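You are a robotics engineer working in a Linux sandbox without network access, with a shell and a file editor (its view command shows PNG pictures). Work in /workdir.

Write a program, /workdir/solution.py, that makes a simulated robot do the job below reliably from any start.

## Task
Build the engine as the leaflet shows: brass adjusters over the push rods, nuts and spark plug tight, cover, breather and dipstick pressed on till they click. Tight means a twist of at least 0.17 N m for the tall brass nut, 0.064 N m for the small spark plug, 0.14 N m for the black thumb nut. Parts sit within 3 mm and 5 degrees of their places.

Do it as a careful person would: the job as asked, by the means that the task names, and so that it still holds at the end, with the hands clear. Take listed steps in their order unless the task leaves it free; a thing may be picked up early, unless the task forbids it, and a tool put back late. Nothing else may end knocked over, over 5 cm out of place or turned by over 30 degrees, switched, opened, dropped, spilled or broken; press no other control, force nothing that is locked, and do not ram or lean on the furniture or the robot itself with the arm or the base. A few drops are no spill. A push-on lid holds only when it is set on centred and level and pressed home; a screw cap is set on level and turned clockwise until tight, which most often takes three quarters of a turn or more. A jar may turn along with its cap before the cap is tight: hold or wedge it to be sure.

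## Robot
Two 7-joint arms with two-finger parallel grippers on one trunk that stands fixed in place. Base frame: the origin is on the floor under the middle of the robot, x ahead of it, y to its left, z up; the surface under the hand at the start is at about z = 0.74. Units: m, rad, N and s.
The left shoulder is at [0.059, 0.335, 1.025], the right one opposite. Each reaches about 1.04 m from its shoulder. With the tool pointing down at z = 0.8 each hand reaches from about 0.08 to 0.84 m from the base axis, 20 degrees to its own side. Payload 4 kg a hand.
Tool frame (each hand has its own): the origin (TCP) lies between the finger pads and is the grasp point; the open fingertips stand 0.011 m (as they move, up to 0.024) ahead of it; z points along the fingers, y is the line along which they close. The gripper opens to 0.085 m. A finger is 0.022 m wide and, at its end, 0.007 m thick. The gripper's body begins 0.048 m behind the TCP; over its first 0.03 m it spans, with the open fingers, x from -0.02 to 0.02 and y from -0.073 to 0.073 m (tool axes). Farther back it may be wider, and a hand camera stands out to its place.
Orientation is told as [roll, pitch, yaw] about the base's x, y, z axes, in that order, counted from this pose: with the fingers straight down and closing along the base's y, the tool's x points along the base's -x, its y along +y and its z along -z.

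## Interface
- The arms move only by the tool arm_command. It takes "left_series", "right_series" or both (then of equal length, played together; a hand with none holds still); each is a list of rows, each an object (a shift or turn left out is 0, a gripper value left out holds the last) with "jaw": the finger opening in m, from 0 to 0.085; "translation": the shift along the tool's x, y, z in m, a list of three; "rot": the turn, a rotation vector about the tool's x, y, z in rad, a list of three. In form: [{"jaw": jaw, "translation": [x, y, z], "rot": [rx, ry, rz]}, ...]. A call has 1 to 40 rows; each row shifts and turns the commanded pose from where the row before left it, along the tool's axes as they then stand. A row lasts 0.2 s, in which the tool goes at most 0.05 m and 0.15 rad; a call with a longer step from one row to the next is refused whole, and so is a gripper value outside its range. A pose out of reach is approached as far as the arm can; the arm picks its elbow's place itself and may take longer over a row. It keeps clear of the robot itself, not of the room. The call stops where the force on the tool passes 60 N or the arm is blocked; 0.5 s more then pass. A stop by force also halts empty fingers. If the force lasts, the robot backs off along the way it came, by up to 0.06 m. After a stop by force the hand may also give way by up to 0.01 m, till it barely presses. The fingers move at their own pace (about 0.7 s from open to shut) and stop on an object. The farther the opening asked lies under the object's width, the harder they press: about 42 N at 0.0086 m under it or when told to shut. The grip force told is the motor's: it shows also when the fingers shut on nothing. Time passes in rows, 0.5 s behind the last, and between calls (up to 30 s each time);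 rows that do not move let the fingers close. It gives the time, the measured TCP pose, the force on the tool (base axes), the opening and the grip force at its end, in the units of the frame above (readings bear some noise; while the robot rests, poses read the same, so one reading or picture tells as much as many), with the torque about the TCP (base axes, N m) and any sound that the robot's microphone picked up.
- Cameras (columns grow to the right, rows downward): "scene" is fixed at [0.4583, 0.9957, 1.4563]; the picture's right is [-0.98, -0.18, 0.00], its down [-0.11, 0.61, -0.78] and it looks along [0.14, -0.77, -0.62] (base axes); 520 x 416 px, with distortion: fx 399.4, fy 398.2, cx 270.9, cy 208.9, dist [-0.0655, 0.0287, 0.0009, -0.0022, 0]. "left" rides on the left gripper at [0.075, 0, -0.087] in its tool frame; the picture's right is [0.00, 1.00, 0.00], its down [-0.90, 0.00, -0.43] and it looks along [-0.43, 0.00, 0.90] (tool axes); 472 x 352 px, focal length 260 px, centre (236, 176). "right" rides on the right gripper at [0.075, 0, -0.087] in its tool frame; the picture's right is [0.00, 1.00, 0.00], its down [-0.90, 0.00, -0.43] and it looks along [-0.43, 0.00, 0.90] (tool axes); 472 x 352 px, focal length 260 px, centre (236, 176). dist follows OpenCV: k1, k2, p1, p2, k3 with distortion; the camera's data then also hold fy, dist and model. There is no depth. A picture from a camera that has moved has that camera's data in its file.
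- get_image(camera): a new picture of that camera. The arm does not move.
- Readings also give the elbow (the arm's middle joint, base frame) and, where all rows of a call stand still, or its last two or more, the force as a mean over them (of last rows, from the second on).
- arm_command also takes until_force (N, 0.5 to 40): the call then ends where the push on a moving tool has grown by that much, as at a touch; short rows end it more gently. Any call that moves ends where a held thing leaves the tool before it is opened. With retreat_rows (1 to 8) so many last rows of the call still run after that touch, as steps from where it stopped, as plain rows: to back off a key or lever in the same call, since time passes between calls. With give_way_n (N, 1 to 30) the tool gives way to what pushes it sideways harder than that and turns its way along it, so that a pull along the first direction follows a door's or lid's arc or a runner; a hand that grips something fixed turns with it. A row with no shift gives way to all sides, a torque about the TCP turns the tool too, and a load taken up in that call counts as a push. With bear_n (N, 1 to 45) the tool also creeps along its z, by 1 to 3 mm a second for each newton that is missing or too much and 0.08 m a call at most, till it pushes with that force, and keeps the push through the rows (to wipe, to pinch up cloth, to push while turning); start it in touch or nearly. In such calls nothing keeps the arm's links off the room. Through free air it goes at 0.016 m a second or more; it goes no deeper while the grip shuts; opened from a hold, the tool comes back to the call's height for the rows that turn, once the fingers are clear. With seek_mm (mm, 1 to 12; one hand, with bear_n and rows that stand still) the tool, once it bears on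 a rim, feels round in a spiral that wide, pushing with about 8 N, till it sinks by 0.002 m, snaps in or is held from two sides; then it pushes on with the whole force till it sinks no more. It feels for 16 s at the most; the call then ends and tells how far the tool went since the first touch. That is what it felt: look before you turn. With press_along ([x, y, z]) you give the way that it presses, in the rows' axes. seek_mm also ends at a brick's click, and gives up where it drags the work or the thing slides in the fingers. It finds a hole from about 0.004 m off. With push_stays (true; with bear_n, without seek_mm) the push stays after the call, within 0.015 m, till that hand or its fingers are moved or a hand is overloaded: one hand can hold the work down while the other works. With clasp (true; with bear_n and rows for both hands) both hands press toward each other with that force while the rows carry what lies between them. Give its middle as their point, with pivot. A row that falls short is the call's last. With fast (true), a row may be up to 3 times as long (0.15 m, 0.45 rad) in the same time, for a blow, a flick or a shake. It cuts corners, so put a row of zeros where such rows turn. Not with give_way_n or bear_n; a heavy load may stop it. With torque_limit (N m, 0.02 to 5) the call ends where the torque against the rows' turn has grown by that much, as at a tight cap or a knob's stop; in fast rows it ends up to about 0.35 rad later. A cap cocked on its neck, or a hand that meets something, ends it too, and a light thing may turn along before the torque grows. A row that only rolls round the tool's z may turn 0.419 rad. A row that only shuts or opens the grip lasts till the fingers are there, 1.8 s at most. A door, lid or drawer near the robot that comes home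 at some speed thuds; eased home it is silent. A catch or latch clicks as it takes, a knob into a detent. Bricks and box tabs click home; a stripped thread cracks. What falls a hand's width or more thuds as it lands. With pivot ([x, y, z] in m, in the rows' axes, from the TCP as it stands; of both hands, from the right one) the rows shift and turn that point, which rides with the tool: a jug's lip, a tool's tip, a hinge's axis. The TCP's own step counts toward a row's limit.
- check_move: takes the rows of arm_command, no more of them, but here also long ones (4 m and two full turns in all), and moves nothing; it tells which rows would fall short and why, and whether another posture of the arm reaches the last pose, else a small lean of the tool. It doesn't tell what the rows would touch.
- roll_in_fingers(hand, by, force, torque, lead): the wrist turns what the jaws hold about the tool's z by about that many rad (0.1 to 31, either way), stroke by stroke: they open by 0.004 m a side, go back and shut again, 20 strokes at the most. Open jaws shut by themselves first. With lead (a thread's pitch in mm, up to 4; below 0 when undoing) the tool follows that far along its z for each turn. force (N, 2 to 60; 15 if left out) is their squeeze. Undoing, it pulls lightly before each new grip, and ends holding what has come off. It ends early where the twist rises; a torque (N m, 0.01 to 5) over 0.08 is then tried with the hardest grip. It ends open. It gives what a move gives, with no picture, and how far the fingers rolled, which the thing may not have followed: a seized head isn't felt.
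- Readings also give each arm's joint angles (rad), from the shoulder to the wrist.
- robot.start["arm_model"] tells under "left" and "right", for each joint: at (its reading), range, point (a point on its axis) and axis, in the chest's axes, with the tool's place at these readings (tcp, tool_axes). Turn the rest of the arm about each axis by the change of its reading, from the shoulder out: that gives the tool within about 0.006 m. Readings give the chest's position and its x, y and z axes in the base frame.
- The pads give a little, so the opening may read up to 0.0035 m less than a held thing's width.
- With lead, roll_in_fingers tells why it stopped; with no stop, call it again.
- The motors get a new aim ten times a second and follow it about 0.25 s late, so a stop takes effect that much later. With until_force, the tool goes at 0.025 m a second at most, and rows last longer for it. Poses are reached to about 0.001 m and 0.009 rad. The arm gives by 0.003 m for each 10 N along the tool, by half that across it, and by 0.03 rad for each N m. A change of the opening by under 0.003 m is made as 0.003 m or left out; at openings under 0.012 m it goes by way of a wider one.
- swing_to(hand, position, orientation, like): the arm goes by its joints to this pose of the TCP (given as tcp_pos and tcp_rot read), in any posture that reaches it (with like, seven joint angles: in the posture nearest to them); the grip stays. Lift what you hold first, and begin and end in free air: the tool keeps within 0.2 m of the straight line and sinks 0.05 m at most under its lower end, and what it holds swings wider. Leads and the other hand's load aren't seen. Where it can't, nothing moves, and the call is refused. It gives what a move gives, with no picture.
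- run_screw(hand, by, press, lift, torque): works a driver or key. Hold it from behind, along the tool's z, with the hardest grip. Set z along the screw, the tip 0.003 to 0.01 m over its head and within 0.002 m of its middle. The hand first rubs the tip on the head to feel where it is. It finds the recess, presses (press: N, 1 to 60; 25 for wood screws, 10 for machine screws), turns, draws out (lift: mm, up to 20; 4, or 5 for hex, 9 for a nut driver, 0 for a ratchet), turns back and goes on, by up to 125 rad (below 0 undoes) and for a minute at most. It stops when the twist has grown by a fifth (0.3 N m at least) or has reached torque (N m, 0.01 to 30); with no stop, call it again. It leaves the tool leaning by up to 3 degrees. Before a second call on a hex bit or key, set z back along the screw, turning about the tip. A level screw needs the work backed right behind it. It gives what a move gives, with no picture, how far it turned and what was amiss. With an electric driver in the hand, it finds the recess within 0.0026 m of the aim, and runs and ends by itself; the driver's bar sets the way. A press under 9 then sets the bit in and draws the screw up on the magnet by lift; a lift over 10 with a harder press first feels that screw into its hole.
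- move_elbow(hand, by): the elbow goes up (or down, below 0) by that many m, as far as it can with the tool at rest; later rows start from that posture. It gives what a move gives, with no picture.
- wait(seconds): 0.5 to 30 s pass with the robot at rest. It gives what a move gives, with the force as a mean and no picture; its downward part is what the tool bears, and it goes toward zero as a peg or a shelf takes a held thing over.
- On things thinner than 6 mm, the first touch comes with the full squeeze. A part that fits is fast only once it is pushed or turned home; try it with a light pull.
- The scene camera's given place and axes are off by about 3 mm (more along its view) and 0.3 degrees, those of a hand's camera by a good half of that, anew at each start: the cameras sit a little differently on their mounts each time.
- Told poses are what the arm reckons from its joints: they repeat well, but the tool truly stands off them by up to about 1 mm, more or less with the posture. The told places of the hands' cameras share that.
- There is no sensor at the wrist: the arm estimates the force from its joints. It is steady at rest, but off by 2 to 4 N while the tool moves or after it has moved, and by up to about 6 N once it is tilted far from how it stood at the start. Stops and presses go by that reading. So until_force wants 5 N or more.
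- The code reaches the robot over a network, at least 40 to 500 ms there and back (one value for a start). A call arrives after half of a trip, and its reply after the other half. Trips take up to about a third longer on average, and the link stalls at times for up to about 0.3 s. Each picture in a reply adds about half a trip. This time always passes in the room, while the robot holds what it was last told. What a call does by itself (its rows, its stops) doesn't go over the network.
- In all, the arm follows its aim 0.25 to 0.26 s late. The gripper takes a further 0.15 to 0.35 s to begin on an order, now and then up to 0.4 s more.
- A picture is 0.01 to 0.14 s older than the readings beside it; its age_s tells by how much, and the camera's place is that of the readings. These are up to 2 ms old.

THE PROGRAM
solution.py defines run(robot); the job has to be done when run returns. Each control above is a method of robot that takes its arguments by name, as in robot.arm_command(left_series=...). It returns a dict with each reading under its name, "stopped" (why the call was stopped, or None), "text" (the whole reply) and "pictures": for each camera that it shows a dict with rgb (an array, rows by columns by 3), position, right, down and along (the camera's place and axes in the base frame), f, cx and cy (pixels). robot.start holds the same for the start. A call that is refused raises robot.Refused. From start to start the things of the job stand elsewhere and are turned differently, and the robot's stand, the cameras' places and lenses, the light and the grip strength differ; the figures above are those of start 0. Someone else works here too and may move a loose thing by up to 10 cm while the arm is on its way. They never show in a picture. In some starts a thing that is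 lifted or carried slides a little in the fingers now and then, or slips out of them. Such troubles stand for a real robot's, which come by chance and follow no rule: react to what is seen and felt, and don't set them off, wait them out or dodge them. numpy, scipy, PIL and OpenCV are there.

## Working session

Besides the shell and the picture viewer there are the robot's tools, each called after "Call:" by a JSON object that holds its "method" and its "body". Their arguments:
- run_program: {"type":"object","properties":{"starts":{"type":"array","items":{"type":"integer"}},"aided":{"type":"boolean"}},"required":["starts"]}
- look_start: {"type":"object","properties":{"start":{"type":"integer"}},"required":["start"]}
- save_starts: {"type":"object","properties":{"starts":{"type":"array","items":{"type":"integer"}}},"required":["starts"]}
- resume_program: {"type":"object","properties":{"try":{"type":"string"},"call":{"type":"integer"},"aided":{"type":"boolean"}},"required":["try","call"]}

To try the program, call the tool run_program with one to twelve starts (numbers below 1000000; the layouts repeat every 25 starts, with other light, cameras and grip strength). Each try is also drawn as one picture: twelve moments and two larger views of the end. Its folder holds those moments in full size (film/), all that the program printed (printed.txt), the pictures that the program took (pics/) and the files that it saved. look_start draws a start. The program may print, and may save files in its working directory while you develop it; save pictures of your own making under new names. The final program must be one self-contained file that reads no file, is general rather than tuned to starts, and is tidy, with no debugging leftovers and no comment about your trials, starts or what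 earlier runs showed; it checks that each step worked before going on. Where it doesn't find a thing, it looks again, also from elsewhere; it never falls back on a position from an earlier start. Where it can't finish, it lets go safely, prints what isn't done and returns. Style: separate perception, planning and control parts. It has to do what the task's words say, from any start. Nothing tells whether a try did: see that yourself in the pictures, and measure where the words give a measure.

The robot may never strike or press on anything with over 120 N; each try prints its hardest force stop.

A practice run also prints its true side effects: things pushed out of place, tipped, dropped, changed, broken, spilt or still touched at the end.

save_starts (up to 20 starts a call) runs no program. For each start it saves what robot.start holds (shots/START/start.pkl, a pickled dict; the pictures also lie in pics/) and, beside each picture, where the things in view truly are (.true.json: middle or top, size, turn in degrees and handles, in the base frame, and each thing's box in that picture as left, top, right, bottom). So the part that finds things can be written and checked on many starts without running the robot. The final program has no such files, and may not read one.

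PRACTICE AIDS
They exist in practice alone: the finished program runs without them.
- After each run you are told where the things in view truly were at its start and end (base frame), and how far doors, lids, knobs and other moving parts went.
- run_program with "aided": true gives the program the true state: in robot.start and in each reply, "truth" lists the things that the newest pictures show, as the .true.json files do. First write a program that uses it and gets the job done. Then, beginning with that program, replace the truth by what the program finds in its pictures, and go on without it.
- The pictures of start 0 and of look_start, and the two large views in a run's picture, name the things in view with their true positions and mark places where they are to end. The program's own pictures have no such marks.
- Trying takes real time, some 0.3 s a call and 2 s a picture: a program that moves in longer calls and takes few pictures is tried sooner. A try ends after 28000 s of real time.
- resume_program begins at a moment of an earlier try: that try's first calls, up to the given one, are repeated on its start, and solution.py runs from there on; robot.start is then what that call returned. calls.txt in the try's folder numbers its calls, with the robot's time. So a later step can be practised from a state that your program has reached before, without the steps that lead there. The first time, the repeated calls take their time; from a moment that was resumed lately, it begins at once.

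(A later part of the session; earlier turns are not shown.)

View /tmp/s.png

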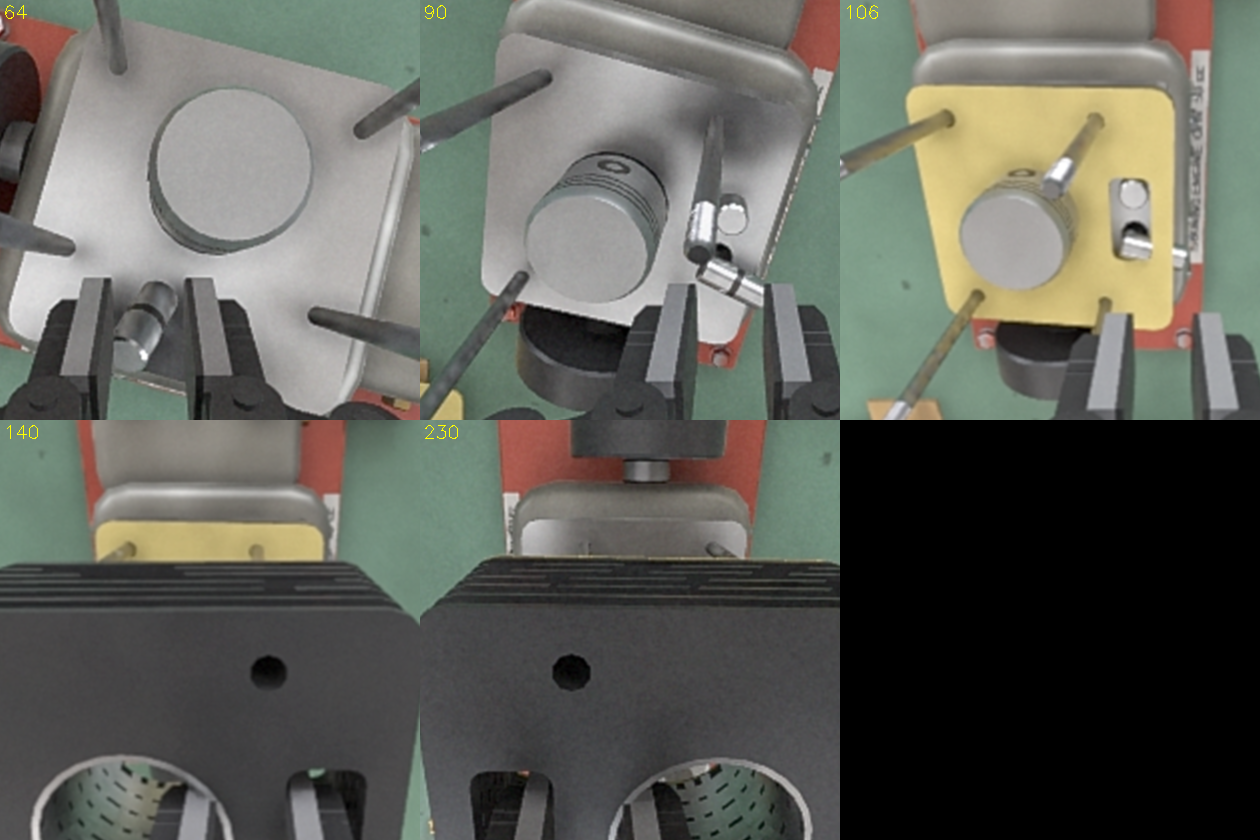

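```bash
cd /workdir && f() { grep -v "_tap\|drift\|refine\|  ! \|is_in_place -> False\|choose\|insert\|lead 1.00\|ease_in mouth\|take_stock\|survey\|swing_home" | sed 's/TROUBLE in [a-z_]* Trouble/!!/; s/  */ /g' | cut -c1-150; }; sed -n '/===== 0 /,/===== 3 /p' runs/040_start109/log.txt | f | head -40; echo; sed -n '/===== 0 /,/===== 8 /p' runs/040_start104/log.txt | f | grep -v "gauge\|sight_load\|in_place -> True\|ease_in -> True" | head -90
```

```text
 48 116 fit ===== 0 cam follower
 53 129 pick_up cam follower right [731.2 125.3 777.7]-120/30 > [518.5 110.1 848.7]180/30 final c1.7 w12 p14,9
 60 139 grasp -> w 12.0 off [-0.4 0.3 -0.5](0.1 -0.1 0.3)
 62 141 DROP cam follower [517.9 110.1 870.0]180/30
 63 144 !! the cam follower slipped out
 64 144 sight_at -> cam follower 0.68 (0.46/1.00) off [0.1 -0.4 0.4](0.1 0.0 0.0) T[ 0.1 -0.4 0.4] tilt 1/0
 64 144 is_in_place -> True
 64 144 fit ===== 1 cam follower
 68 151 pick_up cam follower right [532.9 -294.8 780.0]180/0 > [526.9 89.1 851.0]105/0 final c2.9 w12 p14,5
 75 161 grasp -> w 12.0 off [0.1 -0.3 0.1](0.3 -0.0 -0.1)
 79 167 sight_load -> 0.35/1.00 mid [ 0. -0. 0.] turn [-0. -0. -0.] T[ 1.1 -0.7 -0.3] tilt 1/0
 84 174 gauge -> rim off -0.2
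 89 182 ease_in -> True at [ 0.9 -0.6] rel bottom 0.3
 92 186 sight_at -> cam follower 0.72 (0.52/1.00) off [0.1 -0.6 -0.9](0.1 0.0 -0.0) T[ 0. -1.6 -0.9] tilt 1/0
 92 186 is_in_place -> True
 92 186 fit ===== 2 base gasket
 97 197 review -> base gasket lead 0.24 moved [-0.8 -0.9 0. ] 0deg score 0.93 T[-0.3 -1.7 -0.2] tilt 0/0
 97 197 pick_up base gasket left [646.1 331.7 770.5]91/0 > [514.4 99.6 860.5]90/0 final c0.3 w9 p6,6
 104 207 grasp -> w 8.7 off [-0.1 0.1 0.5](0.0 0.0 0.3)
 106 209 DROP base gasket [527.5 122.9 966.6]90/0
 107 212 !! the base gasket slipped out
 108 212 sight_at -> base gasket 0.45 (0.34/0.60) off [0.0 -0.2 -1.1](0.1 -0.1 0.0) T[-11. 14.3 -48.4] tilt 66/0
 111 217 sight_at -> base gasket 0.45 (0.47/0.43) off [0.1 -0.0 -1.6](0.1 -0.1 0.1) T[-11. 14.5 -48.9] tilt 66/0
 116 230 sight_at -> base gasket 0.38 (0.43/0.33) off [0.1 0.0 -1.5](0.2 -0.2 0.0) T[-11. 14.5 -48.8] tilt 66/0
 121 242 sight_at -> base gasket 0.43 (0.44/0.43) off [0.1 0.0 -1.6](0.3 -0.2 0.0) T[-11. 14.5 -48.8] tilt 66/0
 126 255 search -> base gasket [609.8 100.2 752.0] tilt 0 T[ 32. 9.3 -115.2] tilt 66/0
 127 255 sight_at -> base gasket 0.49 (0.50/0.47) off [0.2 0.1 1.3](-0.0 -0.0 -0.0) T[-10.8 14.6 -45.9] tilt 66/0
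 132 268 sight_at -> base gasket 0.41 (0.51/0.34) off [-0.0 0.3 -1.1](0.1 0.1 -0.1) T[-11.1 14.8 -48.3] tilt 66/0
 135 276 sight_at -> base gasket 0.44 (0.48/0.41) off [-0.0 0.1 -1.4](0.1 0.1 -0.1) T[-11.1 14.6 -48.6] tilt 66/0
 138 280 sight_at -> base gasket 0.48 (0.47/0.48) off [-0.0 0.1 -1.4](0.1 0.1 -0.1) T[-11.1 14.6 -48.6] tilt 66/0
 141 282 search -> base gasket [520.7 100.8 752.0] tilt 0 T[ -48. 20.3 -115.2] tilt 66/0
 142 282 sight_at -> base gasket 0.44 (0.43/0.45) off [0.2 -0.0 -0.2](0.0 -0.0 -0.0) T[-10.9 14.5 -47.4] tilt 66/0
 145 288 sight_at -> base gasket 0.40 (0.50/0.33) off [0.0 0.1 -1.2](0.0 0.2 -0.2) T[-11. 14.6 -48.5] tilt 66/0
 148 296 sight_at -> base gasket 0.43 (0.46/0.40) off [-0.0 0.1 -1.3](0.0 0.1 -0.1) T[-11.1 14.6 -48.5] tilt 66/0
 151 300 sight_at -> base gasket 0.47 (0.46/0.47) off [0.0 0.0 -1.4](-0.0 0.1 -0.1) T[-11. 14.5 -48.6] tilt 66/0
 154 303 search -> base gasket [688.2 107.3 752.0] tilt 0 T[ 121.2 22.3 -115.2] tilt 66/0
 159 312 review -> base gasket None moved [0. 0. 0.] 0deg score 0.00 T[ 121.2 21.3 -114.2] tilt 65/0
 159 312 !! the base gasket is not where it was
 212 403 sight_at -> base gasket 0.16 (0.63/0.04) off [0.6 0.1 -0.1](-0.3 -0.6 -0.0) T[ -8.5 13.6 -46.4] tilt 64/1
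 217 415 sight_at -> base gasket 0.17 (0.53/0.05) off [0.2 0.1 -0.9](-0.3 -0.4 -0.1) T[ -8.9 13.6 -47.2] tilt 64/0

 44 104 fit ===== 0 cam follower
 49 116 pick_up cam follower right [477.3 -20.0 777.7]165/30 > [568.1 161.2 848.7]-180/30 final c1.6 w12 p14,9
 56 128 grasp -> w 12.1 off [0.5 0.3 -0.4](-0.1 -0.2 -0.1)
 58 130 DROP cam follower [542.0 109.2 944.2]176/30
 59 133 !! the cam follower slipped out
 60 133 sight_at -> cam follower 0.44 (0.72/0.26) off [-0.1 0.2 -0.4](0.0 0.1 -0.0) T[124.5 -12.6 70.6] tilt 90/0
 67 148 sight_at -> cam follower 0.50 (0.38/0.66) off [-0.5 -0.1 0.1](0.0 -0.0 -0.0) T[143.1 -27.9 71.1] tilt 90/0
 70 155 sight_at -> cam follower 0.49 (0.33/0.73) off [-0.3 -0.3 -0.7](0.0 0.0 0.0) T[143.3 -28.1 70.3] tilt 90/0
 73 161 sight_at -> cam follower 0.45 (0.27/0.77) off [-0.4 -0.2 -0.6](0.0 0.0 0.0) T[143.2 -28. 70.4] tilt 90/0
 78 174 search -> cam follower [436.6 180.7 740.0] tilt 0 T[ 3.6 -8.3 8. ] tilt 90/0
 81 179 pick_up cam follower right [648.7 -49.9 777.7]165/30 > [568.1 161.2 848.7]-180/30 final c1.6 w12 p14,9
 88 190 grasp -> w 12.1 off [-1.1 0.0 0.3](-0.2 0.1 -0.0)
 103 211 sight_at -> cam follower 0.49 (0.24/1.00) off [-0.4 0.4 0.4](-0.0 -0.1 -0.0) T[-0.8 0.6 0.4] tilt 1/0
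 109 225 sight_at -> cam follower 0.62 (0.38/1.00) off [-0.1 0.5 -0.2](-0.1 -0.0 -0.0) T[-0.6 0.7 -0.2] tilt 1/0
 109 225 fit ===== 1 cam follower
 112 228 pick_up cam follower left [429.5 187.8 780.0]-105/0 > [576.6 140.2 851.0]-75/0 final c3.0 w12 p14,5
 119 239 !! the fingers did not close on the cam follower as they should
 126 256 search -> cam follower [428.6 182.7 740.0] tilt 0 T[-4.4 -6.3 8. ] tilt 90/0
 131 270 pick_up cam follower left [432.5 181.4 780.0]165/0 > [576.6 140.2 851.0]105/0 final c2.9 w12 p14,5
 138 281 !! the fingers did not close on the cam follower as they should
 145 297 search -> cam follower [435.0 193.8 740.0] tilt 0 T[2. 4.8 8. ] tilt 90/0
 150 311 pick_up cam follower left [440.3 192.3 780.0]135/0 > [576.6 140.2 851.0]105/0 final c2.8 w12 p14,5
 157 322 !! the fingers did not close on the cam follower as they should
 164 338 search -> cam follower [540.7 121.0 752.0] tilt 90 T[-36.1 -54. -65. ] tilt 1/90
 167 343 review -> cam follower lead 0.08 moved [ 2.5 -2.6 0. ] 0deg score 0.71 T[-33.6 -56.6 -65. ] tilt 1/90
 170 350 review -> cam follower lead 0.08 moved [ 0.2 -0.1 0. ] 0deg score 0.59 T[-33.4 -56.6 -65. ] tilt 1/90
 170 350 pick_up cam follower left [531.7 101.2 773.3]-165/30 > [433.3 -19.6 769.5]164/15 aside c3.2 w30 p5,14
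 180 374 !! the fingers did not close on the cam follower as they should
 185 379 search -> cam follower [544.2 195.8 746.2] tilt 0 T[-32.8 34.8 -56.8] tilt 1/0
 190 393 review -> cam follower None moved [0. 0. 0.] 0deg score 0.38 T[-32.8 34.8 -56.8] tilt 1/0
 190 393 !! the cam follower is not where it was
 193 395 search -> cam follower [545.5 104.6 746.2] tilt 0 T[-31.5 -56.4 -56.8] tilt 1/0
 198 412 pick_up thumb nut right [449.0 91.2 766.8]-150/0 > [440.0 -20.0 766.8]-150/0 aside c0.2 w22 p14,14
 207 434 grasp -> w 21.2 off [-0.3 0.3 0.1](0.0 0.0 0.0)
 208 436 set_down [440.0 -20.0 740.0](0.0 0.0 0.0)
 209 436 DROP thumb nut [439.7 -20.1 806.7]-150/0
 210 439 !! the thumb nut slipped out
 214 444 review -> cam follower None moved [0. 0. 0.] 0deg score 0.26 T[-31.5 -56.4 -56.8] tilt 1/0
 214 444 search -> thumb nut [422.2 -12.5 740.0] tilt 0 T[-4.8 2.5 -4. ] tilt 90/0; cam follower [580.9 -151.6 745.8] tilt 90 T[ 14.3 -303.1 -71.2] ti
 217 453 review -> cam follower lead 0.19 moved [-7.1 7.1 0. ] 6deg score 0.84 T[ 7.1 -296. -71.2] tilt 1/90
 217 453 !! there is no room to grip the cam follower
 217 453 !! the cam follower could not be fitted
 217 453 GIVEN UP the cam follower could not be fitted
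 217 453 fit ===== 2 base gasket
 222 465 review -> base gasket lead 0.24 moved [-0.1 -0.2 0. ] 0deg score 0.93 T[-0.4 0.2 -0.2] tilt 0/0
 222 465 pick_up base gasket left [701.0 380.4 770.5]92/0 > [564.0 150.7 860.5]90/0 final c1.1 w9 p6,6
 229 476 grasp -> w 8.8 off [-0.4 0.3 -0.3](0.0 0.0 0.3)
 231 478 DROP base gasket [604.9 220.0 961.5]91/0
 232 482 !! the base gasket slipped out
 233 482 sight_at -> base gasket 0.00 (0.60/0.00) off [-0.1 -0.0 -0.7](0.4 0.1 0.0) T[-125.4 -41.3 76.1] tilt 3/0
 236 487 sight_at -> base gasket 0.00 (0.61/0.00) off [0.1 0.1 -1.1](0.3 0.2 -0.0) T[-125.3 -41.1 75.6] tilt 3/0
 239 491 sight_at -> base gasket 0.00 (0.63/0.00) off [0.0 0.2 -1.1](0.2 0.2 0.0) T[-125.3 -41.1 75.7] tilt 3/0
 243 500 sight_at -> base gasket 0.00 (0.64/0.00) off [0.0 0.1 -1.1](0.2 0.3 -0.0) T[-125.4 -41.1 75.6] tilt 3/0
 248 514 search -> base gasket [738.5 191.7 752.0] tilt 0 T[-6.4 -1.4 8.8] tilt 3/0
 253 528 search -> base gasket [745.7 193.9 752.0] tilt 0 T[0.8 0.8 8.8] tilt 3/0
 256 532 search -> base gasket [745.8 195.6 752.0] tilt 0 T[0.9 2.4 8.8] tilt 3/0
 259 540 search -> base gasket [746.1 193.9 752.0] tilt 0 T[1.2 0.7 8.8] tilt 3/0
 262 548 search -> base gasket [746.1 193.5 752.0] tilt 0 T[1.2 0.4 8.8] tilt 3/0
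 265 556 search -> base gasket [746.1 193.5 752.0] tilt 0 T[1.2 0.3 8.8] tilt 3/0
 265 556 !! the base gasket could not be fitted
 265 556 GIVEN UP the base gasket could not be fitted
 265 556 fit ===== 3 barrel
 268 566 review -> barrel lead 0.23 moved [0.9 1. 0. ] 0deg score 0.88 T[-0.8 1. 0. ] tilt 0/0
 268 566 pick_up barrel left [589.3 371.4 802.0]-153/0 > [593.1 150.7 883.5]-90/0 final c0.4 w15 p6,6
 275 577 grasp -> w 14.8 off [-0.1 0.6 0.4](0.1 0.1 0.1)
 277 579 DROP barrel [593.1 150.7 990.6]-90/0
 278 583 !! the barrel slipped out
 279 583 sight_at -> barrel 0.00 (-0.06/0.91) off [-0.1 0.1 -0.9](0.1 0.0 0.3) T[ 1.6 0.8 -97.3] tilt 1/0
 283 592 sight_at -> barrel 0.55 (0.32/0.94) off [-0.8 -0.1 -1.2](-0.4 0.2 -0.1) T[-1.1 0.9 0.3] tilt 0/0
 283 592 fit ===== 4 head gasket
 286 598 review -> head gasket lead 0.25 moved [0.3 0.2 0. ] 0deg score 0.90 T[-0.2 0.5 -0.2] tilt 0/0
 286 598 pick_up head gasket left [706.2 527.8 770.5]87/0 > [564.0 150.7 906.0]90/0 final c0.5 w9 p6,6
 293 610 grasp -> w 8.8 off [-0.3 0.6 -0.6](0.2 -0.4 -0.1)
 295 612 DROP head gasket [604.4 258.7 951.1]89/0
 296 616 !! the head gasket slipped out
 297 616 sight_at -> head gasket 0.00 (0.54/0.00) off [0.0 -0.5 -1.2](-0.1 -0.0 0.2) T[ -96.4 -195.8 128. ] tilt 9/0
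 300 622 sight_at -> head gasket 0.00 (0.64/0.00) off [0.4 0.1 -2.1](0.1 0.1 -0.1) T[ -96. -195.1 127.2] tilt 9/0
 303 626 sight_at -> head gasket 0.00 (0.76/0.00) off [0.0 0.4 -4.4](-0.3 -0.1 0.1) T[ -96.4 -194.9 124.9] tilt 9/0
 306 634 sight_at -> head gasket 0.00 (0.73/0.00) off [-0.1 0.3 -4.9](-0.2 -0.2 0.0) T[ -96.5 -195. 124.3] tilt 9/0
 309 639 search -> head gasket [713.1 353.0 752.0] tilt 0 T[4. 0.1 3.8] tilt 9/0
 312 644 review -> head gasket lead 0.17 moved [-4.6 1.5 0. ] 3deg score 0.71 T[-0.7 1.6 3.8] tilt 9/0
 312 644 pick_up head gasket left [705.4 299.1 770.5]177/0 > [564.0 150.7 906.0]90/0 final c0.4 w9 p6,6
 319 655 grasp -> w 8.8 off [0.1 -0.4 -0.5](0.2 0.2 -0.1)
 329 673 sight_at -> head gasket 0.90 (0.81/1.00) off [0.0 -1.1 -1.7](0.5 0.5 0.3) T[-0.4 0.6 -0.4] tilt 0/1
 329 673 fit ===== 5 cylinder head
 332 679 review -> cylinder head lead 0.24 moved [-0.5 -0.2 0. ] 0deg score 0.82 T[-0.7 1. 0.5] tilt 0/0
 332 679 pick_up cylinder head left [598.4 549.6 788.0]147/0 > [611.6 150.8 927.0]-180/0 final c0.3 w48 p14,14
 339 690 grasp -> w 48.1 off [0.2 0.5 0.2](0.2 -0.2 0.1)
 341 692 DROP cylinder head [602.2 435.3 909.0]156/0
 342 694 !! the cylinder head slipped out
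```

```bash
cd /workdir && f() { grep -v "_tap\|drift\|refine\|  ! \|is_in_place -> False\|choose\|insert\|lead 1.00\|ease_in mouth\|take_stock\|survey\|swing_home\|sight_at\|gauge\|sight_load\|in_place -> True\|ease_in -> True\|grasp ->\|_feel" | sed 's/TROUBLE in [a-z_]* Trouble/!!/; s/  */ /g; s/ final c.*//; s/^ [0-9]* [0-9]* /&/' | cut -c1-125; }; sed -n '/===== 5 /,/===== 14 /p' runs/040_start104/log.txt | f | awk '{$2="";print}' | grep -v "None moved" | head -100
```

```text
329  fit ===== 5 cylinder head
332  review -> cylinder head lead 0.24 moved [-0.5 -0.2 0. ] 0deg score 0.82 T[-0.7 1. 0.5] tilt 0/0
332  pick_up cylinder head left [598.4 549.6 788.0]147/0 > [611.6 150.8 927.0]-180/0
341  DROP cylinder head [602.2 435.3 909.0]156/0
342  !! the cylinder head slipped out
345  search -> cylinder head [596.4 416.3 740.0] tilt 0 T[-0.7 0.7 0.5] tilt 0/0
348  review -> cylinder head lead 0.28 moved [0.1 0.2 0. ] 0deg score 0.83 T[-0.7 0.9 0.5] tilt 0/0
348  pick_up cylinder head left [589.5 420.4 788.0]150/0 > [611.6 150.8 927.0]-180/0
365  fit ===== 6 brass nut
368  review -> brass nut lead 0.09 moved [-0.1 -0.2 0. ] 0deg score 0.70 T[ 0.4 0.6 -0.1] tilt 90/90
368  pick_up brass nut left [779.4 82.1 766.3]-138/45 > [653.5 205.7 943.3]-105/-45
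377  DROP brass nut [692.4 168.4 950.1]-113/-19
378  !! the brass nut slipped out
392  search -> brass nut [738.8 167.0 747.1] tilt 76 T[55.7 6.7 -5.3] tilt 76/76
397  review -> brass nut lead 0.14 moved [-1.4 -0.6 0. ] 3deg score 0.76 T[-0.4 0.2 -0.1] tilt 90/90
397  pick_up brass nut left [373.3 -129.9 767.1]131/-15 > [649.5 207.0 939.3]90/75
408  DROP brass nut [580.7 123.1 990.0]94/53
409  !! the brass nut slipped out
423  search -> brass nut [688.9 159.8 747.1] tilt 76 T[-1.8 -1.6 -5.3] tilt 76/76
428  review -> brass nut lead 0.11 moved [0.4 0.4 0. ] 2deg score 0.70 T[-0.4 0.4 -0.1] tilt 90/90
428  pick_up brass nut right [427.6 -338.0 766.3]63/-45 > [634.7 186.8 943.3]-165/45
464  fit ===== 7 brass nut
467  review -> brass nut lead 0.16 moved [ 0.6 -0. 0. ] 0deg score 0.75 T[-0.7 -0.6 -0.1] tilt 90/90
467  pick_up brass nut right [630.3 -271.4 767.9]-128/-30 > [589.7 93.7 939.0]-90/60
490  fit ===== 8 brass nut
497  review -> brass nut lead 0.02 moved [-5.5 -7.6 0. ] 20deg score 0.43 T[51.2 3.1 -5.3] tilt 76/76
500  !! the brass nut is not where it was
503  search -> brass nut [725.7 229.8 750.9] tilt 90 T[24.5 74. -5.1] tilt 76/90
506  review -> brass nut lead 0.04 moved [ 3.2 4.6 -0.2] 163deg score 0.45 T[27.7 78.6 -5.3] tilt 76/76
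509  !! the brass nut is not where it was
512  search -> brass nut [793.9 246.9 750.9] tilt 90 T[97.4 86.9 -5.1] tilt 76/90
515  review -> brass nut lead 0.05 moved [ 3.6 2.1 -0.2] 15deg score 0.49 T[101. 89. -5.3] tilt 76/76
518  !! the brass nut is not where it was
521  search -> brass nut [778.0 184.4 747.1] tilt 76 T[95.1 24.2 -5.3] tilt 76/76
524  review -> brass nut lead 0.05 moved [-5.8 -5.9 0. ] 162deg score 0.52 T[89.2 18.3 -5.3] tilt 76/76
527  review -> brass nut lead 0.05 moved [-2.8 0.1 0. ] 1deg score 0.44 T[86.4 18.4 -5.3] tilt 76/76
530  review -> brass nut lead 0.02 moved [0.3 0.2 0. ] 2deg score 0.40 T[86.7 18.6 -5.3] tilt 76/76
530  pick_up brass nut left [772.2 186.3 765.4]99/61 > [641.8 106.3 949.9]30/-15
533  !! the brass nut is not where it was
536  search -> brass nut [705.3 224.1 750.9] tilt 90 T[24.6 64.6 -5.1] tilt 76/90
539  review -> brass nut lead 0.01 moved [ 2.1 6. -0.2] 149deg score 0.43 T[26.7 70.6 -5.3] tilt 76/76
542  review -> brass nut lead 0.04 moved [-1.2 -0.2 0. ] 3deg score 0.44 T[25.5 70.4 -5.3] tilt 76/76
545  review -> brass nut lead 0.04 moved [-0. -0. 0.] 0deg score 0.44 T[25.5 70.3 -5.3] tilt 76/76
545  pick_up brass nut left [712.6 241.7 768.4]94/61 > [649.7 122.1 954.0]-90/-15
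552  !! the fingers met something at the brass nut
558  search -> brass nut [801.1 170.0 747.1] tilt 76 T[123.8 31.7 -5.3] tilt 76/76
561  review -> brass nut lead 0.05 moved [-2. 10.6 0. ] 6deg score 0.41 T[121.8 42.3 -5.3] tilt 76/76
564  review -> brass nut lead 0.05 moved [-5.1 4.5 0. ] 1deg score 0.41 T[116.7 46.8 -5.3] tilt 76/76
567  !! the brass nut is not where it was
571  search -> brass nut [744.7 244.0 750.9] tilt 90 T[62.7 83.7 -5.1] tilt 76/90
574  review -> brass nut lead 0.06 moved [-9.2 -9.1 0. ] 34deg score 0.44 T[53.5 74.6 -5.1] tilt 76/90
577  !! the brass nut is not where it was
577  !! the brass nut could not be fitted
577  GIVEN UP the brass nut could not be fitted
577  fit ===== 9 brass nut
580  search -> brass nut [692.2 162.5 747.1] tilt 76 T[ 0.5 1.2 -5.3] tilt 76/76
583  search -> brass nut [802.4 193.2 747.1] tilt 76 T[121. 33.8 -5.3] tilt 76/76
586  review -> brass nut lead 0.01 moved [7.1 2.7 0. ] 16deg score 0.41 T[128.1 36.5 -5.3] tilt 76/76
589  !! the brass nut is not where it was
592  search -> brass nut [800.0 234.0 747.1] tilt 76 T[113.8 72.7 -5.3] tilt 76/76
595  !! the brass nut is not where it was
598  search -> brass nut [765.8 249.5 747.1] tilt 76 T[ 91.2 105.1 -5.3] tilt 76/76
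601  review -> brass nut lead 0.01 moved [3.1 2.7 0.2] 159deg score 0.43 T[ 94.2 107.7 -5.1] tilt 76/90
604  review -> brass nut lead 0.08 moved [-2.1 -3.1 -0.2] 172deg score 0.43 T[ 92.1 104.6 -5.3] tilt 76/76
607  review -> brass nut lead 0.07 moved [ 1.7 -3.5 0. ] 1deg score 0.40 T[ 93.8 101.2 -5.3] tilt 76/76
607  pick_up brass nut left [787.1 249.9 769.1]-158/14 > [384.5 72.2 767.6]120/0 aside c6.0 w22 p14,14
610  !! the brass nut is not where it was
613  search -> brass nut [747.5 163.7 750.9] tilt 90 T[66. 29.7 -5.1] tilt 76/90
616  review -> brass nut lead 0.07 moved [ 0.5 -1.3 0. ] 5deg score 0.41 T[66.5 28.4 -5.1] tilt 76/90
619  !! the brass nut is not where it was
622  search -> brass nut [758.6 159.0 747.1] tilt 76 T[57.1 4.5 -5.3] tilt 76/76
625  review -> brass nut lead 0.06 moved [ 5.4 -3.2 0. ] 179deg score 0.46 T[62.5 1.4 -5.3] tilt 76/76
628  !! the brass nut is not where it was
628  !! the brass nut could not be fitted
628  GIVEN UP the brass nut could not be fitted
628  fit ===== 10 spark plug
633  pick_up spark plug right [740.8 -147.2 809.7]165/30 > [641.4 148.6 961.7]-165/30
642  DROP spark plug [704.8 -39.6 941.8]176/29
643  !! the spark plug slipped out
646  search -> spark plug [635.3 27.3 755.5] tilt 93 T[-101.5 96.8 5.8] tilt 93/93
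649  search -> spark plug [703.5 -41.0 749.5] tilt 93 T[-2.1 -0.9 -0.2] tilt 93/93
652  review -> spark plug lead 0.13 moved [ 0.4 -0.4 0. ] 1deg score 0.61 T[-1.7 -1.3 -0.2] tilt 93/93
652  pick_up spark plug right [700.6 -101.2 765.8]-94/48 > [644.6 132.1 958.0]75/-45
687  fit ===== 11 push rod
690  pick_up push rod right [747.4 -195.1 845.4]60/-15 > [572.4 160.1 971.4]15/-15
699  DROP push rod [673.3 -44.2 995.3]-165/12
700  !! the push rod slipped out
705  search -> push rod [674.2 -37.9 742.8] tilt 90 T[ 0.9 0.6 -0.2] tilt 90/90
710  pick_up push rod right [745.1 -235.3 845.4]-150/15 > [572.8 159.0 971.4]-150/15
737  fit ===== 12 push rod
742  pick_up push rod right [661.8 -47.8 764.6]-140/0 > [557.8 151.0 949.0]150/90
778  search -> push rod [545.4 107.5 749.0] tilt 90 T[ -30.5 12.5 -100. ] tilt 178/90
793  search -> push rod [659.8 266.2 742.8] tilt 90 T[ 128.9 116. -106.2] tilt 178/90
796  !! the push rod is not where it was
840  search -> push rod [732.0 -147.2 746.3] tilt 90 T[ 156.2 -242.2 -102.7] tilt 178/90
845  pick_up breather left [743.3 2.2 777.8]150/15 > [416.3 -117.9 777.8]150/15 aside c0.2 w28 p14,14
855  set_down [420.0 -120.0 740.0](0.0 0.0 0.0)
856  DROP breather [416.1 -117.8 818.1]150/15
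857  !! the breather slipped out
861  search -> breather [438.8 -37.7 740.0] tilt 0
```

```bash
cd /workdir; wc -l src/*; cat dev/build.sh; cat src/80_job*
```

```text
   120 src/10_geometry.py
   235 src/20_shapes.py
    41 src/25_gripper.py
   161 src/30_parts.py
    88 src/35_steps.py
   340 src/40_vision.py
   181 src/45_world.py
    82 src/50_kinematics.py
   344 src/55_planning.py
   218 src/70_control.py
   362 src/80_job.py
  2172 total
#!/bin/bash
# build.sh final | build.sh "FAST=1;LIMIT=1800;RESUME='...'"
cd /workdir; cat src/*.py > solution.py
if [ "$1" != final ]; then echo "$1" >> solution.py; cat dev/trace.py >> solution.py; fi
python3 -c "import ast;ast.parse(open('solution.py').read())"
python3 -m pyflakes solution.py 2>/dev/null | head
true


# =============================================================================
# The job: looking, fetching, fitting and fastening, step by step.
# =============================================================================

class Fitter:
    """Builds the engine with both hands, one at a time."""

    SURVEY = {"right": ((0.44, -0.15), (0.44, -0.42), (0.72, -0.42), (0.72, -0.15)),
              "left": ((0.44, 0.3), (0.44, 0.52), (0.7, 0.52), (0.72, 0.3), (0.72, 0.08), (0.44, 0.08))}
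    OUTLOOKS = ((180, 0), (90, 25), (270, 25))  # the tool's yaw and the slant of the view, in degrees
    CLOSE, NEARBY, OVERVIEW = 0.19, 0.3, 0.4  # distances to look from
    ROUNDS = 14  # at most, for one step

    def __init__(self, robot):
        self.sounds = []
        self.hands = [Hand(robot, side, self.sounds) for side in ("right", "left")]
        self.bench = Bench()
        self.router = Router(self.bench, self.hands)
        self.to_do = list(STEPS)
        self.outlooks = itertools.cycle(self.OUTLOOKS)
        self.hand, self.leg = self.hands[0], None  # the hand that moved last, and the last carry
        self.sought = Counter()  # what was still missing after the last survey
        self.screwed = Counter()  # how far each step's part has been turned

    def build(self):
        for hand in self.hands:
            with suppress(Trouble):
                hand.swing_home()
        self.get_acquainted()
        while self.to_do:
            self.fit(self.to_do[0])
            self.to_do.pop(0)

    def fit(self, step):
        """Carries out one step. Each round begins with a look at how the last one left things."""
        site = None
        for _ in range(self.ROUNDS):
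            try:
                self.put_back()
                if self.is_in_place(step, site, step.shows) or (
                        not self.look_for(step.part, site) and self.is_in_place(step, site, step.shows - 0.07)):
                    return self.fasten(step)
                site = self.carry(step)
            except Trouble as trouble:
                print(f"{step.part.name}: {trouble}")
                site = site if trouble.site is None else trouble.site
        raise Trouble(f"the {step.part.name} could not be fitted")

    def withdraw(self):
        """Puts down what is still held and takes both hands clear."""
        for action in (self.put_back, self.let_go, *(partial(self.park, hand) for hand in self.hands)):
            try:
                action()
            except Trouble as trouble:
                print(f"While withdrawing: {trouble}")

    # --- Getting about ---

    def obstacles(self):
        """The known things. A part that is unaccounted for may be standing over its seat."""
        things = self.bench.things()
        for step in self.to_do[:1] if self.leg and not self.leg.hand.load else ():
            if self.bench.missing()[step.part]:
                things.append(Thing(step.part, raised(self.bench.seat(step), step.travel + step.way_in)))
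        return things

    def travel(self, hand, goal, jaw=None):
        """Takes the hand over the things to the goal, once the other is out of the way."""
        for other in self.hands:
            if other is not hand:
                self.park(other)
        self.hand = hand
        self._fly(hand, goal, jaw)

    def park(self, hand):
        if gap(hand.aim, hand.kinematics.parking)[0] > 0.05:
            self._fly(hand, hand.kinematics.parking, None)

    def _fly(self, hand, goal, jaw):
        heights = HeightMap(self.obstacles(), TRAVEL_MARGIN, TRAVEL_FLOOR)
        points = [whole_gripper(opening)[::2] for opening in (hand.opening, jaw) if opening is not None]
        if hand.load:
            points.append(apply(hand.load.pose, some_of(hand.load.shape.skin, 600)))
        points = np.vstack(points)
        clearance = heights.clearance(hand.aim, points)[0]
        if clearance < 0:
            hand.rise(TRAVEL_MARGIN - clearance)
        for bring_into_posture in (hand.lift_elbow, hand.swing_home):
            bring_into_posture()
            way = next(filter(hand.can_follow, ways_over(hand, goal, heights, points)), None)
            if way:
                return hand.follow(way, jaw)
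        hand.failures.append(goal)
        raise Trouble(f"the {hand.side} arm finds no way there")

    # --- Looking ---

    def go_and_see(self, hands, target, distance, yaw, slant, of=None):
        """Brings one of the hands to where its camera shows the target, which may be part of a thing."""
        screens = self.bench.things(without=of)
        hand, tool = viewpoint(hands, self.obstacles(), screens, target, distance, yaw, slant)
        self.travel(hand, tool, FULLY_OPEN)
        return hand

    def survey(self):
        """Pictures of the whole bench, each time from another side. The first calibrate the cameras."""
        (yaw, slant), pictures = next(self.outlooks), []
        for hand in self.hands:
            shots, tools = [], []
            for x, y in self.SURVEY[hand.side]:
                with suppress(Trouble):
                    self.go_and_see([hand], np.array([x, y, TABLE]), self.OVERVIEW, yaw * DEG, slant * DEG)
                    shots.append(hand.shot())
                    tools.append(hand.pose)
            if shots and not hand.camera.calibrated:
                hand.camera.calibrate(shots, tools)
            pictures += [hand.camera.picture(shot, FULLY_OPEN) for shot in shots]
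        return pictures

    def get_acquainted(self):
        """Finds the things, and the engine's exact place."""
        for _ in self.OUTLOOKS:
            if self.bench.missing() or not self.bench.the(CRANKCASE):
                self.bench.search(self.survey())
        self.sought, engine = self.bench.missing(), self.bench.the(CRANKCASE)
        if not engine:
            raise Trouble("the crankcase is not to be seen")
        deck = apply(engine.pose, [0, 0, 0.1])
        self.bench.refine(engine, [self.go_and_see(self.hands, deck, 0.24, yaw * DEG, 30 * DEG, of=engine).picture()
                                   for yaw in (90, 180, 270)])

    def look_for(self, part, site):
        """Looks for what has gone missing: round the site, and then everywhere. True if it turned up."""
        pictures = []
        for yaw, slant in self.OUTLOOKS if site is not None else ():
            if self.bench.missing() - self.sought:
                spot = np.array([*site[:2], TABLE])
                pictures.append(self.go_and_see(self.hands, spot, self.NEARBY, yaw * DEG, slant * DEG).picture())
                self.take_stock(pictures, spot, (0.15, 0.15))
        if self.bench.missing() - self.sought or not self.loose(part):
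            self.take_stock(self.survey() + pictures, Bench.MIDDLE, Bench.SPANS)
        lost, self.sought = self.bench.missing() - self.sought, self.bench.missing()
        return not lost

    def take_stock(self, pictures, around, spans):
        """Forgets what the pictures no longer show, and searches them for what is missing."""
        bench = self.bench
        for thing in dict.fromkeys(thing for picture in pictures for thing in bench.in_view(picture)):
            best = View(pictures, bench.things(without=thing)).best_for(thing.shape, thing.pose).pictures
            if not bench.review(thing, best):
                bench.forget(thing)
        bench.search(pictures, around, spans)

    def loose(self, part):
        return [thing for thing in self.bench.loose if thing.shape is part]

    def study(self, leg):
        """Takes close pictures of the leg's thing until it is clear how it lies, and corrects by them
        that thing and its neighbours."""
        thing, yaw, pictures = leg.thing, heading(leg.take.place @ leg.hold.tool), []
        distance = self.CLOSE + thing.shape.radius / 2
        least = Bench.SURE if thing.shape is PUSH_ROD else Bench.DOUBTFUL  # any bright edge resembles a rod
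        for turned, slant in ((0, 15), (90, 35), (-90, 35)):
            self.go_and_see([leg.hand], thing.middle, distance, yaw + turned * DEG, slant * DEG, of=thing)
            pictures.append(leg.hand.picture())
            sighting = self.bench.review(thing, pictures, 10 * MM, either_way=True, least=least)
            self.confirm(thing, sighting)
            if sighting.lead > 0.08:
                break
        for other in self.bench.in_view(pictures[0]):
            if other is not thing and other.distance(thing.middle) < thing.shape.radius + 0.05:
                self.bench.review(other, pictures[:1])
        return pictures

    def confirm(self, thing, is_there):
        if not is_there:
            self.bench.forget(thing)
            raise Trouble(f"the {thing.shape.name} is not where it was", thing.middle)

    # --- Carrying ---

    def carry(self, step):
        """Makes one carry toward the step's seat. Gives the place where the thing was left."""
        goal = raised(self.bench.seat(step), step.travel + step.drop)
        rough = self.choose(step.part, goal)
        thing, close_ups = rough.thing, self.study(rough)
        leg = thing.shape is step.part and self.router.leg(thing, goal) or self.router.leg_aside(thing)
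        if not leg:
            raise Trouble(f"there is no room to grip the {thing.shape.name}")
        self.pick_up(leg, close_ups)
        if leg.final:
            self.insert(leg, step)
        else:
            self.set_down(leg, leg.leave)
        return leg.leave.place[:3, 3]

    def choose(self, part, goal):
        """The best leg for any part of this kind, or else one that takes it or a neighbour into the open."""
        legs = list(filter(None, (self.router.leg(thing, goal) for thing in self.loose(part))))
        if legs:
            return min(legs, key=lambda leg: leg.cost)
        for thing in self.loose(part):
            for other in (thing, *self.router.obstacles(thing)):
                leg = self.router.leg_aside(other)
                if leg:
                    return leg
        doubted = self.loose(part)
        for thing in doubted:
            self.bench.forget(thing)
        raise Trouble(f"no {part.name} is in sight and within reach", doubted[0].middle if doubted else goal[:3, 3])

    def pick_up(self, leg, close_ups):
        hand, thing, planned = leg.hand, leg.thing, leg.thing.pose
        self.travel(hand, raised(leg.take.place @ leg.hold.tool, APPROACH), leg.take.opening)
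        picture = hand.picture()
        if thing in self.bench.in_view(picture, share=0.6):
            is_there = self.bench.review(thing, [picture], 3 * MM, least=Bench.FAINT)
            self.confirm(thing, is_there and gap(planned, thing.pose)[0] < 5 * MM)
            self.bench.refine(thing, [picture, *close_ups])
        leg.take.place = thing.pose @ inverse(planned) @ leg.take.place
        tool = leg.take.place @ leg.hold.tool
        hand.move(raised(tool, APPROACH - 0.01))
        self.bench.forget(thing)
        self.leg = leg
        try:
            hand.grasp(thing.shape, leg.hold, tool)
        except Trouble:
            hand.failures.append(tool)
            hand.release(leg.take.opening)
            raise
        hand.rise()

    def set_down(self, leg, grip):
        hand, thing = leg.hand, leg.thing
        thing.pose, tool = grip.resting, grip.place @ inverse(hand.load.pose)
        depth = RACKED[thing.shape][1] if self.bench.is_racked(thing) else 0
        self.travel(hand, raised(tool, depth + 0.04))
        if depth:
            hand.ease_in(raised(tool, depth), depth, push=3 * MM)
        else:
            hand.lower(raised(tool, -3 * MM), step=2 * MM)
        self.bench.loose.append(thing)
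        hand.release(grip.opening)

    def put_back(self):
        """Puts down what is still in the fingers."""
        if self.leg and self.leg.hand.load:
            self.set_down(self.leg, self.router.refuge(self.leg))

    def let_go(self):
        """Lowers what is still in the fingers until it touches, and leaves it there."""
        if self.hand.load:
            self.hand.lower(at_height(self.hand.aim, TABLE), step=4 * MM)
            self.hand.release(self.leg.take.opening)

    # --- Fitting ---

    def insert(self, leg, step):
        hand, part = leg.hand, step.part
        room = Room(self.bench.things())
        goal = raised(leg.leave.place, -step.drop)
        hover = raised(goal, max(step.way_in, -room.tight.clearance(goal, part.skin)[0]) + 12 * MM)
        self.travel(hand, hover @ inverse(hand.load.pose))
        for _ in range(3):
            picture = self.check_load(leg)
            distance, angle = gap(hand.pose @ hand.load.pose, hover)
            if distance < 3 * MM and angle < 3 * DEG:
                break
            hand.move(hover @ inverse(hand.load.pose))
        drop = np.clip(MM - room.headroom(goal @ inverse(hand.load.pose), leg.hold.width), 0, step.drop)
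        held = Thing(part, picture.gripper.pose @ hand.load.pose)
        tool = self.bench.drift(step.host, picture, [held]) @ goal @ inverse(hand.load.pose)
        self.sounds.clear()
        self.screwed[step] = 0
        mouth = raised(tool, step.way_in)
        if step.shallow:
            mouth = hand.gauge(mouth)
        if not hand.ease_in(mouth, step.way_in - drop, push=0 if drop else 3 * MM):
            hand.failures.append(tool)
            raise Trouble(f"the {part.name} finds no way in")
        hand.release(leg.leave.opening)

    def check_load(self, leg):
        """Takes a picture and learns from it how the load now sits in the fingers."""
        hand = leg.hand
        picture = hand.picture()
        sighting = sight_load(picture, hand.load)
        if sighting.edges < 0.15 or abs(hand.opening - leg.hold.width) > 2.5 * MM:
            hand.failures.append(leg.take.place @ leg.hold.tool)
            raise Trouble(f"the {hand.load.shape.name} does not sit in the fingers as it should")
        hand.load.pose = sighting.pose
        return picture

    def is_in_place(self, step, site, least):
        """Whether a part that was let go at the site shows, with at least this score, on its seat or
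        on its thread or catch. The hand looks from where it is, and at need from elsewhere."""
        part, seat, pictures = step.part, self.bench.seat(step), []
        if site is None or not self.bench.missing()[part] or math.dist(site[:2], seat[:2, 3]) > part.radius + 0.02:
            return False
        places = [raised(seat, height) for height in {0, step.travel / 2, step.travel}]
        top = apply(seat, UP * part.hull[:, 2].max())
        for turned in (0, 120, 120, 120):
            if turned:
                self.go_and_see(self.hands, top, self.CLOSE, heading(self.hand.aim) + turned * DEG, 25 * DEG)
            picture = self.hand.picture()
            if picture.shows(top[None]).all():
                picture.stand_at(inverse(self.bench.drift(step.host, picture, [Thing(part, seat)])) @ picture.camera)
                pictures.append(picture)
                sighting = self.bench.sight_at(part, places, pictures)
                distance, angle = min(gap(sighting.pose, place) for place in places)
                if sighting.score > least and sighting.colours > 0.6 and distance < 4 * MM and angle < 5 * DEG:
                    return True
        return False

    # --- Fastening ---

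    def fasten(self, step):
        seat = self.bench.seat(step)
        if step.torque:
            self.screw_on(step, seat)
        elif step.travel:
            self.press_on(step, seat)
        self.bench.fixed.append(Thing(step.part, seat))

    def come_over(self, hand, tool, opening, thing, host):
        """Brings the hand over its pose at the thing, and gives that pose as a picture corrects it."""
        self.travel(hand, raised(tool, SHORT_APPROACH), opening)
        tool = pose(apply(self.bench.drift(host, hand.picture(), [thing]), tool[:3, 3]), tool[:3, :3])
        hand.move(raised(tool, SHORT_APPROACH - 5 * MM))
        return tool

    def screw_on(self, step, seat):
        def travel_left():
            return max(step.travel - self.screwed[step] * THREAD_PITCH / (2 * math.pi), 0)
        thing = Thing(step.part, raised(seat, travel_left()))
        hand, tool, opening = screwing_grip(thing, seat, Room(self.bench.things()), self.hands)
        hand.lower(self.come_over(hand, tool, opening, thing, step.host), step=2.5 * MM)
        turned, tight = hand.screw(step.torque)
        self.screwed[step] += turned
        hand.rise(SHORT_APPROACH)
        if not tight or travel_left() > 2 * MM:
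            raise Trouble(f"the {step.part.name} did not go tight on its seat", seat[:3, 3])

    def press_on(self, step, seat):
        if not self.hand.heard_click():
            thing = Thing(step.part, raised(seat, step.travel))
            hand, tool = pressing_pose(thing, Room(self.bench.things()), self.hands)
            hand.lower(raised(self.come_over(hand, tool, 0.0, thing, step.host), -6 * MM))
            hand.press()
        if not self.hand.heard_click():
            raise Trouble(f"the {step.part.name} did not click", seat[:3, 3])


def run(robot):
    fitter = Fitter(robot)
    try:
        fitter.build()
    except Trouble as trouble:
        print(f"Stopped: {trouble}. Not done: {', '.join(step.part.name for step in fitter.to_do)}.")
    fitter.withdraw()
```

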